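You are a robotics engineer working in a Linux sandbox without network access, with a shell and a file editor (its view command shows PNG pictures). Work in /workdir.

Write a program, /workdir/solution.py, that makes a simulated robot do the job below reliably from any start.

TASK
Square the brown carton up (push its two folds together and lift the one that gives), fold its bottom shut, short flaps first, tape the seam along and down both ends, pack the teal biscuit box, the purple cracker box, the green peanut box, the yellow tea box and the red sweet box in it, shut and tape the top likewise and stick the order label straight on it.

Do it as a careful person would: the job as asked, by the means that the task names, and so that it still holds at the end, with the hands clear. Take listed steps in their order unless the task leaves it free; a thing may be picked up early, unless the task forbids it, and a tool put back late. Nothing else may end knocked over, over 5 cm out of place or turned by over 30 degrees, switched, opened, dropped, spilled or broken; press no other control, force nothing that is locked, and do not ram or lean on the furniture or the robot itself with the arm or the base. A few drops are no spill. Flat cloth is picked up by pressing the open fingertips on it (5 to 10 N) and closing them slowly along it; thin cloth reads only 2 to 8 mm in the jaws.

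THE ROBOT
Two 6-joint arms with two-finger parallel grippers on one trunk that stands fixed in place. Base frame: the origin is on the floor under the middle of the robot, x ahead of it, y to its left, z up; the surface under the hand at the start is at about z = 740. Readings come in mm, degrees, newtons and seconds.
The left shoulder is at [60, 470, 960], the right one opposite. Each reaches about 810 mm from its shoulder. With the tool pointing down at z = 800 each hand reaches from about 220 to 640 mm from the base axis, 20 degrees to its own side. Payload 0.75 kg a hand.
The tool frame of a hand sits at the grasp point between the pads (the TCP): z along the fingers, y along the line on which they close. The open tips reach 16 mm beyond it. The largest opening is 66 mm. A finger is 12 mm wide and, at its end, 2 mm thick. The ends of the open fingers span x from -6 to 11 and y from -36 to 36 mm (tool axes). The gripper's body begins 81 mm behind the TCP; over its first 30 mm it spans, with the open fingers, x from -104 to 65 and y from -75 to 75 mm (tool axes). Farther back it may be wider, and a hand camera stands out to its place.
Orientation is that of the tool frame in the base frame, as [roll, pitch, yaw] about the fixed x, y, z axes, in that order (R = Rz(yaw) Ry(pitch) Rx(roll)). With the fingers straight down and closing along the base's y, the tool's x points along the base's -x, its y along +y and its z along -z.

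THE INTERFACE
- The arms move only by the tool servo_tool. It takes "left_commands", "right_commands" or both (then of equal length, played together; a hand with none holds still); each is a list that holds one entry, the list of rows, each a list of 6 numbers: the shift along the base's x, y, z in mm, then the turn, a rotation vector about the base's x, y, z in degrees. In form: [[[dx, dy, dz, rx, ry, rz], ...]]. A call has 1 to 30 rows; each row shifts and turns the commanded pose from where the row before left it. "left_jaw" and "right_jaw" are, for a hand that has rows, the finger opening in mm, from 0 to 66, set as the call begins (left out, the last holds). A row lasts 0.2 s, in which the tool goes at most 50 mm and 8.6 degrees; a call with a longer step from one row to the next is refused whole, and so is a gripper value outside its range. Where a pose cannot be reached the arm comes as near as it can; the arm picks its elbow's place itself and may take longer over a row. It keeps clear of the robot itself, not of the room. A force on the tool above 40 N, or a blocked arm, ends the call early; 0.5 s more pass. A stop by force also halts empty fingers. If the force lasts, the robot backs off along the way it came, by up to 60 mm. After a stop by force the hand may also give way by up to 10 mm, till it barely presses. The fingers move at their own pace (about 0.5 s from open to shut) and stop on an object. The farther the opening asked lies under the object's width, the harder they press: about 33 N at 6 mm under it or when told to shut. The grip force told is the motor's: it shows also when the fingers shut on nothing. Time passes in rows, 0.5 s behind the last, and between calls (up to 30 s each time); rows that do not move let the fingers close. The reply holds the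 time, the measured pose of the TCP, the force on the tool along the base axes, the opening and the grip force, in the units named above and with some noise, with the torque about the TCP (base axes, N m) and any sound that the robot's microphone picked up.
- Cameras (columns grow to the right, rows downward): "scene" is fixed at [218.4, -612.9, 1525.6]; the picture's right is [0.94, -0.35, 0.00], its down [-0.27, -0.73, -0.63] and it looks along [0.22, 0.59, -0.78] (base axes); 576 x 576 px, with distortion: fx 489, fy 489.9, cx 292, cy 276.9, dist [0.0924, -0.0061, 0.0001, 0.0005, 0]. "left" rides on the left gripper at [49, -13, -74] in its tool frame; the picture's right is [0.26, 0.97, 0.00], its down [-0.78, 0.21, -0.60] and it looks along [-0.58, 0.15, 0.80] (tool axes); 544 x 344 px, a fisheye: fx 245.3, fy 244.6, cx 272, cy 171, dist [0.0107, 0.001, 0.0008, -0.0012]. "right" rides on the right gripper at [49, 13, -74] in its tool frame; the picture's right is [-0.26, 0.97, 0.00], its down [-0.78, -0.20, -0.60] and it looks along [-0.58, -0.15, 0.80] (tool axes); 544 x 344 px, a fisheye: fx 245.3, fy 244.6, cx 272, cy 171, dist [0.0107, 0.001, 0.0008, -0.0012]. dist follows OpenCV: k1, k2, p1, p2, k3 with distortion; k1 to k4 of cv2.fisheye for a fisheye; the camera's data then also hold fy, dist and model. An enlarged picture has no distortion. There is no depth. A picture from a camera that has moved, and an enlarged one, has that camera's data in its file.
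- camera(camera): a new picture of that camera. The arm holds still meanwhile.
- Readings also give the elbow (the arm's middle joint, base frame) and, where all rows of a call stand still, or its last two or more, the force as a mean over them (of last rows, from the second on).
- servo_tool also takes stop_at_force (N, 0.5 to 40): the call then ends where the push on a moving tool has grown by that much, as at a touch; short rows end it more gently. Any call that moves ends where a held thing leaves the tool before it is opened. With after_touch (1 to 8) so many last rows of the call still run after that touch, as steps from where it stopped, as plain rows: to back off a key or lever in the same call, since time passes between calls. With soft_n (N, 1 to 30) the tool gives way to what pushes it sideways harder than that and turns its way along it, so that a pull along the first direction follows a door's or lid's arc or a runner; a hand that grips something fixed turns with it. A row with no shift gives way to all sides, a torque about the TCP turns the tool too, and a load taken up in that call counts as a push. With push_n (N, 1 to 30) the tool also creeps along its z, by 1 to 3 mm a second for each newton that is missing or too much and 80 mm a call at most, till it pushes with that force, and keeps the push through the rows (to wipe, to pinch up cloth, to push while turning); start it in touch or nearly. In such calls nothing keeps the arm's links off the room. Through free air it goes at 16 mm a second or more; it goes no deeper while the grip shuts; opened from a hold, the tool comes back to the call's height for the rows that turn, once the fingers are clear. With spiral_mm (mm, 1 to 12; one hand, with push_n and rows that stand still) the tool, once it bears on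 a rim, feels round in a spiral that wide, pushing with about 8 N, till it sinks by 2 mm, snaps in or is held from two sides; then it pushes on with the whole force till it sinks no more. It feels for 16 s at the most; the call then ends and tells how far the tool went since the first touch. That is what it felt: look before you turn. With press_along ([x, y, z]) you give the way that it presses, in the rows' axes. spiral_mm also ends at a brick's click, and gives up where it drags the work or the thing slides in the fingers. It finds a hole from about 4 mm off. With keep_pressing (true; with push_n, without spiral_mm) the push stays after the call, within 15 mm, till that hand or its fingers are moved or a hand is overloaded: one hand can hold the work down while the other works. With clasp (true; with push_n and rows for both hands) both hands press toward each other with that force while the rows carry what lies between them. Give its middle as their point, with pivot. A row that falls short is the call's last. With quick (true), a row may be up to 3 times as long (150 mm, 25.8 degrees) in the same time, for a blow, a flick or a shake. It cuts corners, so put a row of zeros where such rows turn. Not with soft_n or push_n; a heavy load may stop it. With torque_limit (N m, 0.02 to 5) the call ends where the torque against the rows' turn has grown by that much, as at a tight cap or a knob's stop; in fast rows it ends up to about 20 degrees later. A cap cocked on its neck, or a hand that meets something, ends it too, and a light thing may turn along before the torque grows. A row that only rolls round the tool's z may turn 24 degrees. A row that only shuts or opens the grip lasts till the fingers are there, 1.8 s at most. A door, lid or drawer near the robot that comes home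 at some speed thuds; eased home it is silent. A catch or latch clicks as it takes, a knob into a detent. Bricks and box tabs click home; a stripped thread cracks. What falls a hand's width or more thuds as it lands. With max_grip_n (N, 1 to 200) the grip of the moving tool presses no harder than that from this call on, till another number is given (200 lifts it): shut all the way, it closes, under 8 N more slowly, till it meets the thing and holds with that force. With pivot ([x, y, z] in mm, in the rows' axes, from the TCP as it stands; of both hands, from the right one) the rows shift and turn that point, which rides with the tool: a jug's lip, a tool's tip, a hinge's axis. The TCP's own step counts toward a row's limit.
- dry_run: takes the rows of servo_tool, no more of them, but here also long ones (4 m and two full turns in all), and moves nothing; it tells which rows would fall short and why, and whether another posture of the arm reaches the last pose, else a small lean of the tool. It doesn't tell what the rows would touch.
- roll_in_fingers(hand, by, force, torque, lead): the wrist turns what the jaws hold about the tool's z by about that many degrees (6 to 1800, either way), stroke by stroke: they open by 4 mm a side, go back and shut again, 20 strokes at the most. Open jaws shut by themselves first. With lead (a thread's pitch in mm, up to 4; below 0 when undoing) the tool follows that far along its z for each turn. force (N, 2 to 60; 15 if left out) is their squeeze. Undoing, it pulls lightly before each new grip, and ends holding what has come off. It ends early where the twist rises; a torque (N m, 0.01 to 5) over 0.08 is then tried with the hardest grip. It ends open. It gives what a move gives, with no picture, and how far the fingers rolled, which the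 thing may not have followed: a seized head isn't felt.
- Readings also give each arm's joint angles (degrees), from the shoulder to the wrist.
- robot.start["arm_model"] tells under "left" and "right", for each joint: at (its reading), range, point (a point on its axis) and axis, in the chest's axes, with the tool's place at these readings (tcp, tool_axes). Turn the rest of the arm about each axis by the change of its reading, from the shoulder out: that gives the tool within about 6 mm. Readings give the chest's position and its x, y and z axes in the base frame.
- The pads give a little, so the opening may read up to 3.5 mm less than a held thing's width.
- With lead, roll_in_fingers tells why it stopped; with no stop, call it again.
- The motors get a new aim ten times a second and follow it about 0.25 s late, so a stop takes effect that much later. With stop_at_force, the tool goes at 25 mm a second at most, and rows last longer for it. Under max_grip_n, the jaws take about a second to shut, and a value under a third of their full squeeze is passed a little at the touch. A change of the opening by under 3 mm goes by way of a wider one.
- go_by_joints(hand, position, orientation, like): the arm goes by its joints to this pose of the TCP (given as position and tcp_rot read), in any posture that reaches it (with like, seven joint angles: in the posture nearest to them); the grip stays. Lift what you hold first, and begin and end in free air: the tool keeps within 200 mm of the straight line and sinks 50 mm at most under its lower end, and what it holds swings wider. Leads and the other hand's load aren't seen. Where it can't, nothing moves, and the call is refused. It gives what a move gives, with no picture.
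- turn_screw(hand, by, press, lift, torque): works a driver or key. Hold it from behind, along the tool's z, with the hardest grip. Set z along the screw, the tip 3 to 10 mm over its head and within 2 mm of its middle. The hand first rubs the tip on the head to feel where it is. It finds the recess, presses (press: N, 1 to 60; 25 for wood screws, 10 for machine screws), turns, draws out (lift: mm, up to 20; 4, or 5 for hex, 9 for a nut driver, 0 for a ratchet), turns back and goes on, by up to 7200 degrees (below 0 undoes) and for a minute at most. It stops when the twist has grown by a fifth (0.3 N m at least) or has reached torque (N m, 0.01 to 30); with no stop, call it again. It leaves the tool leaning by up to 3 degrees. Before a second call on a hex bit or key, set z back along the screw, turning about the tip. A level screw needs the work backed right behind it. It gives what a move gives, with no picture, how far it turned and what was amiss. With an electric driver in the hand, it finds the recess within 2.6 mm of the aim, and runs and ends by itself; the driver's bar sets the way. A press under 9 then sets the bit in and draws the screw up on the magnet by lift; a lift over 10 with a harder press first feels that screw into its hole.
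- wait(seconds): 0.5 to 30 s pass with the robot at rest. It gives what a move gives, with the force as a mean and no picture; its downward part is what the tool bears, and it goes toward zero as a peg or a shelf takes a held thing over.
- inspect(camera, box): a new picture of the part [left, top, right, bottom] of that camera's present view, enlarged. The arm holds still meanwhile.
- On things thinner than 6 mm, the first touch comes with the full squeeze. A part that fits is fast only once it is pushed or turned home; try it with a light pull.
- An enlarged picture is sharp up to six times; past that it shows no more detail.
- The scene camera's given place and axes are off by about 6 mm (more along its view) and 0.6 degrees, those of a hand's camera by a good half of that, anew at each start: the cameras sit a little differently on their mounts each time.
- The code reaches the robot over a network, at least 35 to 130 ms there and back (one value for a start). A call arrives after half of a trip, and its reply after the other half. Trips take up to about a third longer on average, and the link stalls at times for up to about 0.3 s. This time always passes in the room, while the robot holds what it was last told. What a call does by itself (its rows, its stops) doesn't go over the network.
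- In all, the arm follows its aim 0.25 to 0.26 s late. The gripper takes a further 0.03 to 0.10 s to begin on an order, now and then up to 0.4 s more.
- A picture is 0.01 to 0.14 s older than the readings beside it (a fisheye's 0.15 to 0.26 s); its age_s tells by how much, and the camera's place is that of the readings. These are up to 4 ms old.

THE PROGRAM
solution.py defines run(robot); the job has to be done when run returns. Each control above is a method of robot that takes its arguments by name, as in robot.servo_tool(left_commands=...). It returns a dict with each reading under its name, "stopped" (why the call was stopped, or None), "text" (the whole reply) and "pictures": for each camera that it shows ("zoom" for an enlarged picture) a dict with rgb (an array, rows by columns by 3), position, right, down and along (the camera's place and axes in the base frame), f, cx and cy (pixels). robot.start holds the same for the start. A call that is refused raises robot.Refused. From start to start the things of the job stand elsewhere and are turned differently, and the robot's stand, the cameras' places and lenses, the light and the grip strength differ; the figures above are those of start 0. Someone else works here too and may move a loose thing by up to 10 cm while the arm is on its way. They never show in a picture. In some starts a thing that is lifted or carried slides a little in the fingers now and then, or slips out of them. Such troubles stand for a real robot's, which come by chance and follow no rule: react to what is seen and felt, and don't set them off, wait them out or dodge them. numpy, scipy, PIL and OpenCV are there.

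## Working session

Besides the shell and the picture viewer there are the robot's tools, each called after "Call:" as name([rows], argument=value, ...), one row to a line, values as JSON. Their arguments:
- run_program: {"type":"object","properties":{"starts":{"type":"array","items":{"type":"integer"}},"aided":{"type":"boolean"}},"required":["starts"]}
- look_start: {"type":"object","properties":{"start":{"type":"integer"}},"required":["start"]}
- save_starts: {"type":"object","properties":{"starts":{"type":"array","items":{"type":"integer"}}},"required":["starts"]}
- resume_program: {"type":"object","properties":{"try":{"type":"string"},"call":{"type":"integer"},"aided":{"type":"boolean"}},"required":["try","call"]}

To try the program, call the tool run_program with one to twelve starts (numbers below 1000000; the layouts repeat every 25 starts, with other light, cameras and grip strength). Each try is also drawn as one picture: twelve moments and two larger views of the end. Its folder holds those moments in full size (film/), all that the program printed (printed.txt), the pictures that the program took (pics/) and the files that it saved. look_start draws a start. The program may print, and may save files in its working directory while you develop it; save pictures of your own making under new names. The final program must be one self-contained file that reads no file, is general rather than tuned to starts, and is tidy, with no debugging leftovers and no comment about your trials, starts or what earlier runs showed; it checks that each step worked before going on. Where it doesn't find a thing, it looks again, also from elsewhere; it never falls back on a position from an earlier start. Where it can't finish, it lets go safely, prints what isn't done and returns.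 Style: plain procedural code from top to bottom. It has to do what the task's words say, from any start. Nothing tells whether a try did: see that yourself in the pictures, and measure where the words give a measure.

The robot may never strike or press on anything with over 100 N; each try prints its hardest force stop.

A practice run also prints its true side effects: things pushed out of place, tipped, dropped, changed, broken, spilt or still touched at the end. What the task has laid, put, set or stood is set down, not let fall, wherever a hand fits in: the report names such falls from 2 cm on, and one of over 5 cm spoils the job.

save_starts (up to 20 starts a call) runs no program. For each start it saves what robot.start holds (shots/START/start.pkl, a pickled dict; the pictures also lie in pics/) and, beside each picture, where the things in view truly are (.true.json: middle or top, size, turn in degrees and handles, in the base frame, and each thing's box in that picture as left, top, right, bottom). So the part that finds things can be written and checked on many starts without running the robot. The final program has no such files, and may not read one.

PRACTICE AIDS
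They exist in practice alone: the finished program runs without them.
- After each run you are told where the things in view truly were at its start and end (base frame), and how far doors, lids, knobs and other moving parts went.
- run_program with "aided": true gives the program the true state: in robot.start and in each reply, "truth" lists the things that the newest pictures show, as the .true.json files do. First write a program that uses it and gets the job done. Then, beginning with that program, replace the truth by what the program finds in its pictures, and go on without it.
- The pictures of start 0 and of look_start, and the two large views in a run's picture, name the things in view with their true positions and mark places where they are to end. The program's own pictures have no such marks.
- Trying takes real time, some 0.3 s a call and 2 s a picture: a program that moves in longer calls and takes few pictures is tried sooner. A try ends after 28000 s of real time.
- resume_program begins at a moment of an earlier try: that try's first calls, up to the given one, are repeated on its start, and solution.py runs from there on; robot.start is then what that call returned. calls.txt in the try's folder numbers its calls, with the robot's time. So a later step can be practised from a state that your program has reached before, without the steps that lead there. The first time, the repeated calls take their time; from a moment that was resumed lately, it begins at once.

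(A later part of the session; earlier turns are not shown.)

```bash
cd /workdir && wc -l src/*.py && ls dev tools exp
```

```text
   196 src/00_base.py
   175 src/10_robot.py
   265 src/15_room.py
   238 src/20_calib.py
    89 src/30_things.py
   149 src/33_match.py
   120 src/35_find.py
   250 src/40_square.py
    92 src/60_flaps.py
   126 src/70_tape.py
    76 src/75_flip.py
   233 src/80_pack.py
    79 src/85_label.py
   108 src/88_places.py
    66 src/90_run.py
  2262 total
dev:
__pycache__
data.py
layout.py
layouts.pkl
lib.py
sol.py
stubs.py
tail.py
vis.py

exp:
common.py
flip1.py
full.py
gun1.py
handpic.py
label1.py
label2.py
long1.py
pack1.py
sq1.py
sq2.py
sq3.py
sq4.py
sq5.py
sq6.py
survey.py
tape1.py
tape2.py
tape3.py
tape4.py
tape5.py
tape6.py
tape7.py
top1.py
top2.py
top3.py

tools:
build.py
last.py
layouts.py
mock.py
mock2.py
mockall.sh
montage.py
roller.py
trace.py
```

```bash
cd /workdir && cat src/00_base.py src/10_robot.py
```

```text
"""Erects a carton, tapes its bottom, packs five boxes, tapes its top and labels it.

Units are mm, degrees and newtons. A pose is a 4x4 matrix in the base frame.
"""
import functools
import itertools
import math
from types import SimpleNamespace

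import cv2
import numpy as np
from scipy.sparse import coo_matrix
from scipy.sparse.csgraph import connected_components, dijkstra
from scipy.spatial import cKDTree
from scipy.spatial.transform import Rotation

TABLE = 740.0
ARMS = ("left", "right")
MIRROR = {"left": -1.0, "right": 1.0}
SHOULDER = {"left": np.array([60.0, 470, 960]), "right": np.array([60.0, -470, 960])}
UPPER_ARM, FOREARM, HAND, ELBOW_OFFSET = 305.94, 300.0, 199.7, 11.31
JOINT_LOW = np.array([-175, -104, ELBOW_OFFSET, -175, -105, -175.0])
JOINT_HIGH = np.array([175, 70, 178, 175, 112, 175.0])
STIFFNESS = np.array([62, 220, 230, 60, 100, 20.0])  # N m per radian
SAG = np.array([0, 0.15, 0.15, 0.68, 0.43, 0])  # degrees per N m of the arm's own weight
FRICTION = np.array([0.18, 0.5, 0.42, 0.25, 0.2, 0.25])  # degrees of lag
LOAD_FRICTION = np.array([0, 0.04, 0, 0, 0, 0])  # degrees of lag per N m
FINGERTIP = np.array([2.5, 0, 16])
UP = np.array([0, 0, 1.0])
PARK = np.array([5, -48, 136, 0, 72, 0.0])
EMPTY = SimpleNamespace(blocks=[], points=np.zeros((0, 3)), weight=0, centre=np.zeros(3), contact=FINGERTIP, seat=0)

S = SimpleNamespace()  # what the program knows about the robot and the things


class Trouble(Exception):
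    """A step did not work out."""


# ---------------------------------------------------------------- geometry

def vec(*values):
    return np.array(values, float)


def unit(v):
    return np.asarray(v, float) / norm(v)[..., None]


def norm(v):
    return np.sqrt(np.einsum("...i,...i", v, v))


def sin(angle):
    return math.sin(math.radians(angle))


def cos(angle):
    return math.cos(math.radians(angle))


def wrap(angle, period=360):
    return (angle + period / 2) % period - period / 2


def heading(v):
    return math.degrees(math.atan2(v[1], v[0]))


def rx(a):
    return np.array([[1, 0, 0], [0, cos(a), -sin(a)], [0, sin(a), cos(a)]])


def ry(a):
    return np.array([[cos(a), 0, sin(a)], [0, 1, 0], [-sin(a), 0, cos(a)]])


def rz(a):
    return np.array([[cos(a), -sin(a), 0], [sin(a), cos(a), 0], [0, 0, 1]])


def rotation(rotvec):
    return cv2.Rodrigues(np.radians(np.asarray(rotvec, float)))[0]


def rotvec(R):
    return Rotation.from_matrix(R).as_rotvec(degrees=True)


def pose(p=(0, 0, 0), R=np.eye(3)):
    T = np.eye(4)
    T[:3, :3], T[:3, 3] = R, p
    return T


def inverse(T):
    return pose(-T[:3, :3].T @ T[:3, 3], T[:3, :3].T)


def apply(T, points):
    return np.asarray(points, float) @ T[:3, :3].T + T[:3, 3]


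def shifted(T, v):
    return pose(T[:3, 3] + v, T[:3, :3])


def about(point, R):
    """The turn R about a point."""
    return pose(point - R @ np.asarray(point, float), R)


def frame(z, y):
    x = unit(np.cross(y, z))
    return np.column_stack([x, np.cross(unit(z), x), unit(z)])


def difference(T0, T1):
    return np.r_[T1[:3, 3] - T0[:3, 3], rotvec(T1[:3, :3] @ T0[:3, :3].T)]


def stepped(T, step):
    return pose(T[:3, 3] + step[:3], rotation(step[3:]) @ T[:3, :3])


def aim(towards, tilt, roll=0):
    """Fingers leaning by tilt from straight down; at roll 0 they close level, camera underneath."""
    return rz(towards) @ ry(-tilt) @ np.diag([-1.0, 1, -1]) @ rz(roll)


def tip(point, R, local=FINGERTIP):
    """The tool pose that has the middle between the fingertips, or another point of the hand, at this point."""
    return pose(point - R @ local, R)


# ---------------------------------------------------------------- kinematics

def chain(arm, q):
    """The tool pose, and a point on each joint's axis with that axis."""
    s = MIRROR[arm]
    R1 = rz(s * q[0])
    R2 = R1 @ ry(q[1])
    R3 = R2 @ ry(q[2])
    R4 = R3 @ rz(s * q[3])
    R6 = R4 @ ry(q[4]) @ rz(s * q[5])
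    elbow = SHOULDER[arm] + R2 @ vec(60, 0, 300)
    wrist = elbow + R3[:, 2] * FOREARM
    points = np.array([SHOULDER[arm], SHOULDER[arm], elbow, wrist, wrist, wrist])
    axes = np.array([s * UP, R1[:, 1], R1[:, 1], s * R3[:, 2], R4[:, 1], s * R6[:, 2]])
    return pose(wrist + R6[:, 2] * HAND, R6), points, axes


def forward(arm, q):
    return chain(arm, q)[0]


def solutions(arm, T):
    """The joint angles for a tool pose, with the wrist bent either way."""
    s = MIRROR[arm]
    w = T[:3, 3] - T[:3, 2] * HAND - SHOULDER[arm]
    c = (w @ w - UPPER_ARM ** 2 - FOREARM ** 2) / (2 * UPPER_ARM * FOREARM)
    if abs(c) > 1:
        return []
    bend = math.degrees(math.acos(c))
    lean = heading((w[2], math.hypot(w[0], w[1]))) - heading((UPPER_ARM + FOREARM * c, FOREARM * sin(bend)))
    M = (rz(heading(w)) @ ry(lean + bend)).T @ T[:3, :3]
    q4, q6 = heading(M[:, 2]), heading((-M[2, 0], M[2, 1]))
    q5 = math.degrees(math.acos(min(1, max(-1, M[2, 2]))))
    base = (s * heading(w), lean - ELBOW_OFFSET, bend + ELBOW_OFFSET)
    return [vec(*base, s * q4, q5, s * q6), vec(*base, s * wrap(q4 + 180), -q5, s * wrap(q6 + 180))]


def nearest(arm, T, q):
    """The joint angles for a tool pose that follow on from q, or None."""
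    options = [q + wrap(k - q) for k in solutions(arm, T)]
    return min(options, key=lambda k: np.abs(k - q).sum(), default=None)


def margin(q):
    """How far the joints are from their limits."""
    return min((q - JOINT_LOW).min(), (JOINT_HIGH - q).min())


def torques(arm, q, force, local):
    """The joint torques (N m) with which a point of the hand presses with this force."""
    T, points, axes = chain(arm, q)
    return (np.cross(apply(T, local) - points, force) * axes).sum(1) / 1000


def weight_torques(arm, q):
    T, points, axes = chain(arm, q)
    shoulder, elbow, wrist = points[1:4]
    masses = ((7.8, shoulder + 0.7 * (elbow - shoulder), 2), (7.4, elbow + 0.55 * (wrist - elbow), 3),
              (7.6, apply(T, (-7, 0, -104)), 6))
    return sum((np.cross(at - points, UP * newtons) * axes).sum(1) * (np.arange(6) < joints)
               for newtons, at, joints in masses) / 1000


# ---------------------------------------------------------------- moving the soft arms

def call(name, **arguments):
    reply = getattr(S.robot, name)(**arguments)
    if "left_position" in reply:
        S.reading = reply
    return reply


def read_pose(arm):
    R = Rotation.from_euler("xyz", S.reading[arm + "_tcp_rot"], degrees=True).as_matrix()
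    return pose(S.reading[arm + "_position"], R)


def read_joints(arm):
    return np.delete(np.array(S.reading[arm + "_joint angles"], float), 2)


def where(arm):
    """Where the tool truly is."""
    q = read_joints(arm)
    return forward(arm, q + S.offset[arm]) @ inverse(forward(arm, q)) @ read_pose(arm)


def goal(arm):
    """Where the tool was last sent, without the lead that makes it press."""
    return forward(arm, S.q[arm])


def opening(arm):
    return S.reading[arm + "_gripper_width"]


def felt(arm):
    return np.array(S.reading[arm + "_contact_force"], float)


def restart_from_reading(arm):
    S.command[arm] = read_pose(arm)
    S.q[arm] = read_joints(arm) + S.offset[arm]
    S.force[arm] = np.zeros(3)
    S.trim[arm] = np.zeros(6)


def by_joints(arm, command, q):
    """Sets the command outright; the arm goes there by its joints. Only in free air."""
    S.command[arm], S.q[arm], S.force[arm], S.trim[arm] = command, q, np.zeros(3), np.zeros(6)
    reply = call("go_by_joints", hand=arm, position=command[:3, 3].tolist(), like=np.insert(q - S.offset[arm], 2, 0).tolist(),
                 orientation=Rotation.from_matrix(command[:3, :3]).as_euler("xyz", degrees=True).tolist())
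    if reply["stopped"]:
        restart_from_reading(arm)
        raise Trouble(f"the {arm} arm was stopped: {reply['stopped']}")


def take_over(robot):
    """Sets both arms' commands to known poses."""
    S.robot, S.reading = robot, robot.start
    S.offset, S.mount, S.trim, S.slack = ({arm: np.zeros(6) for arm in ARMS} for _ in range(4))
    S.load = dict.fromkeys(ARMS, EMPTY)
    S.command, S.q, S.force = {}, {}, {}
    S.scene_error, S.room = np.zeros(6), furniture()
    S.boxes, S.sizes, S.packed = {}, dict(BOXES), []
    for arm in ARMS:
        restart_from_reading(arm)
    for arm in ARMS:
        by_joints(arm, S.command[arm], S.q[arm])


def pressing(target, force):
    """A waypoint at which the hand presses on the work with this force."""
    return target, np.asarray(force, float)


def spell_out(starts, paths, speed, turn):
    """Rows of (joint angles, force) for each arm. Poses are joined by straight lines, joint angles evenly."""
    rows = {arm: [starts[arm]] for arm in paths}
    for k in range(max(map(len, paths.values()))):
        legs, count = {}, 1
        for arm, path in paths.items():
            point = path[min(k, len(path) - 1)]
            target, force = point if isinstance(point, tuple) else (point, np.zeros(3))
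            q0, force0 = rows[arm][-1]
            T0 = forward(arm, q0)
            if target.ndim == 1:
                way = [forward(arm, q0 + (target - q0) * t) for t in np.linspace(0, 1, 9)]
                steps = 8 * np.array([difference(a, b) for a, b in zip(way, way[1:])])
                size = max(norm(steps[:, :3]).max() / speed, norm(steps[:, 3:]).max() / turn,
                           np.abs(target - q0).max() / (1.5 * turn))
                step = target - q0
            else:
                step = difference(T0, target)
                size = max(norm(step[:3]) / speed, norm(step[3:]) / turn)
            count = max(count, math.ceil(size - 1e-6), math.ceil(norm(force - force0) / 6))
            legs[arm] = target.ndim, q0, T0, step, force0, force
        for arm, (kind, q0, T0, step, force0, force) in legs.items():
            for t in np.arange(1, count + 1) / count:
                q = q0 + step * t if kind == 1 else nearest(arm, stepped(T0, step * t), rows[arm][-1][0])
                if q is None:
                    raise Trouble(f"the {arm} arm does not reach")
                rows[arm].append((q, force0 + (force - force0) * t))
    return rows


def servo_pose(arm, q, force, slack, trim):
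    """The command that brings the arm to q against its weight, its friction and the work."""
    load = S.load[arm]
    weight = weight_torques(arm, q)
    work = torques(arm, q, force, load.contact) + torques(arm, q, UP * load.weight, load.centre)
    lead = SAG * weight + np.degrees(work / STIFFNESS) + (FRICTION + LOAD_FRICTION * np.abs(weight)) * slack
    return forward(arm, q - S.offset[arm] + trim + lead)


def move(left=None, right=None, speed=36, turn=7, jaws=None, hold=0, **limits):
    """Runs the arms through their waypoints together. Tells why it was stopped, if it was."""
    paths = {arm: path if isinstance(path, list) else [path]
             for arm, path in zip(ARMS, (left, right)) if path is not None}
    rows = spell_out({arm: (S.q[arm], S.force[arm]) for arm in paths}, paths, speed, turn)
    plan, last = [], {arm: (S.command[arm], S.slack[arm], S.trim[arm]) for arm in paths}
    for k in range(1, len(next(iter(rows.values())))):
        now = {}
        for arm in paths:
            q, force = rows[arm][k]
            change = q - rows[arm][k - 1][0]
            slack = np.clip(last[arm][1] + change / 0.25, -1, 1)
            trim = last[arm][2] * np.exp(-np.abs(change) / 15)
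            now[arm] = servo_pose(arm, q, force, slack, trim), slack, trim
        steps = {arm: difference(last[arm][0], now[arm][0]) for arm in paths}
        parts = max(1, *(math.ceil(max(norm(s[:3]) / 49, norm(s[3:]) / 8.5)) for s in steps.values()))
        plan += [{arm: (steps[arm] / parts, *now[arm], *rows[arm][k]) for arm in paths}] * parts
        last = now
    plan += [{arm: (np.zeros(6), *plan[-1][arm][1:]) for arm in paths}] * hold
    for first in range(0, len(plan), 30):
        batch = plan[first:first + 30]
        arguments = {arm + "_commands": [[row[arm][0].tolist() for row in batch]] for arm in paths}
        arguments.update({arm + "_jaw": float(width) for arm, width in (jaws or {}).items()})
        for arm in paths:
            for row in batch:
                S.command[arm] = stepped(S.command[arm], row[arm][0])
            S.slack[arm], S.trim[arm], S.q[arm], S.force[arm] = batch[-1][arm][2:]
        reply = call("servo_tool", **arguments, **limits)
        if reply["stopped"] or "out of reach" in reply["text"]:
            for arm in paths:
                restart_from_reading(arm)
            return reply["stopped"] or "out of reach"
    return None


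def go(arm, path, jaw=None, **options):
    return move(**{arm: path}, jaws=None if jaw is None else {arm: jaw}, **options)


def settle(*arms, within=2.0):
    """Trims the commands till the hands, in free air, truly are where they were sent."""
    for _ in range(3):
        off = [arm for arm in arms if norm(where(arm)[:3, 3] - goal(arm)[:3, 3]) > within]
        if not off:
            return
        for arm in off:
            reached = nearest(arm, where(arm), S.q[arm])
            error = S.q[arm] - (read_joints(arm) + S.offset[arm] if reached is None or abs(reached[4]) < 15 else reached)
            error[np.abs(error) < (0.08, 0.08, 0.1, 0.25, 0.25, 0.4)] = 0
            reverses = error * S.slack[arm] < 0
            S.trim[arm] = S.trim[arm] + error * np.where(reverses, 0.5, 1)
            S.slack[arm] = np.where(error == 0, S.slack[arm], np.sign(error))
        move(**{arm: pressing(S.q[arm], S.force[arm]) for arm in off})


def posture(arm, T):
    """The joint angles for a tool pose that keep farthest from the limits."""
    options = sorted(solutions(arm, T), key=lambda q: abs(q[3]) + 0.5 * abs(q[5]) + 1000 * (margin(q) < 2))
    if not options or margin(options[0]) < 2:
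        raise Trouble(f"the {arm} arm does not reach")
    return options[0]
```

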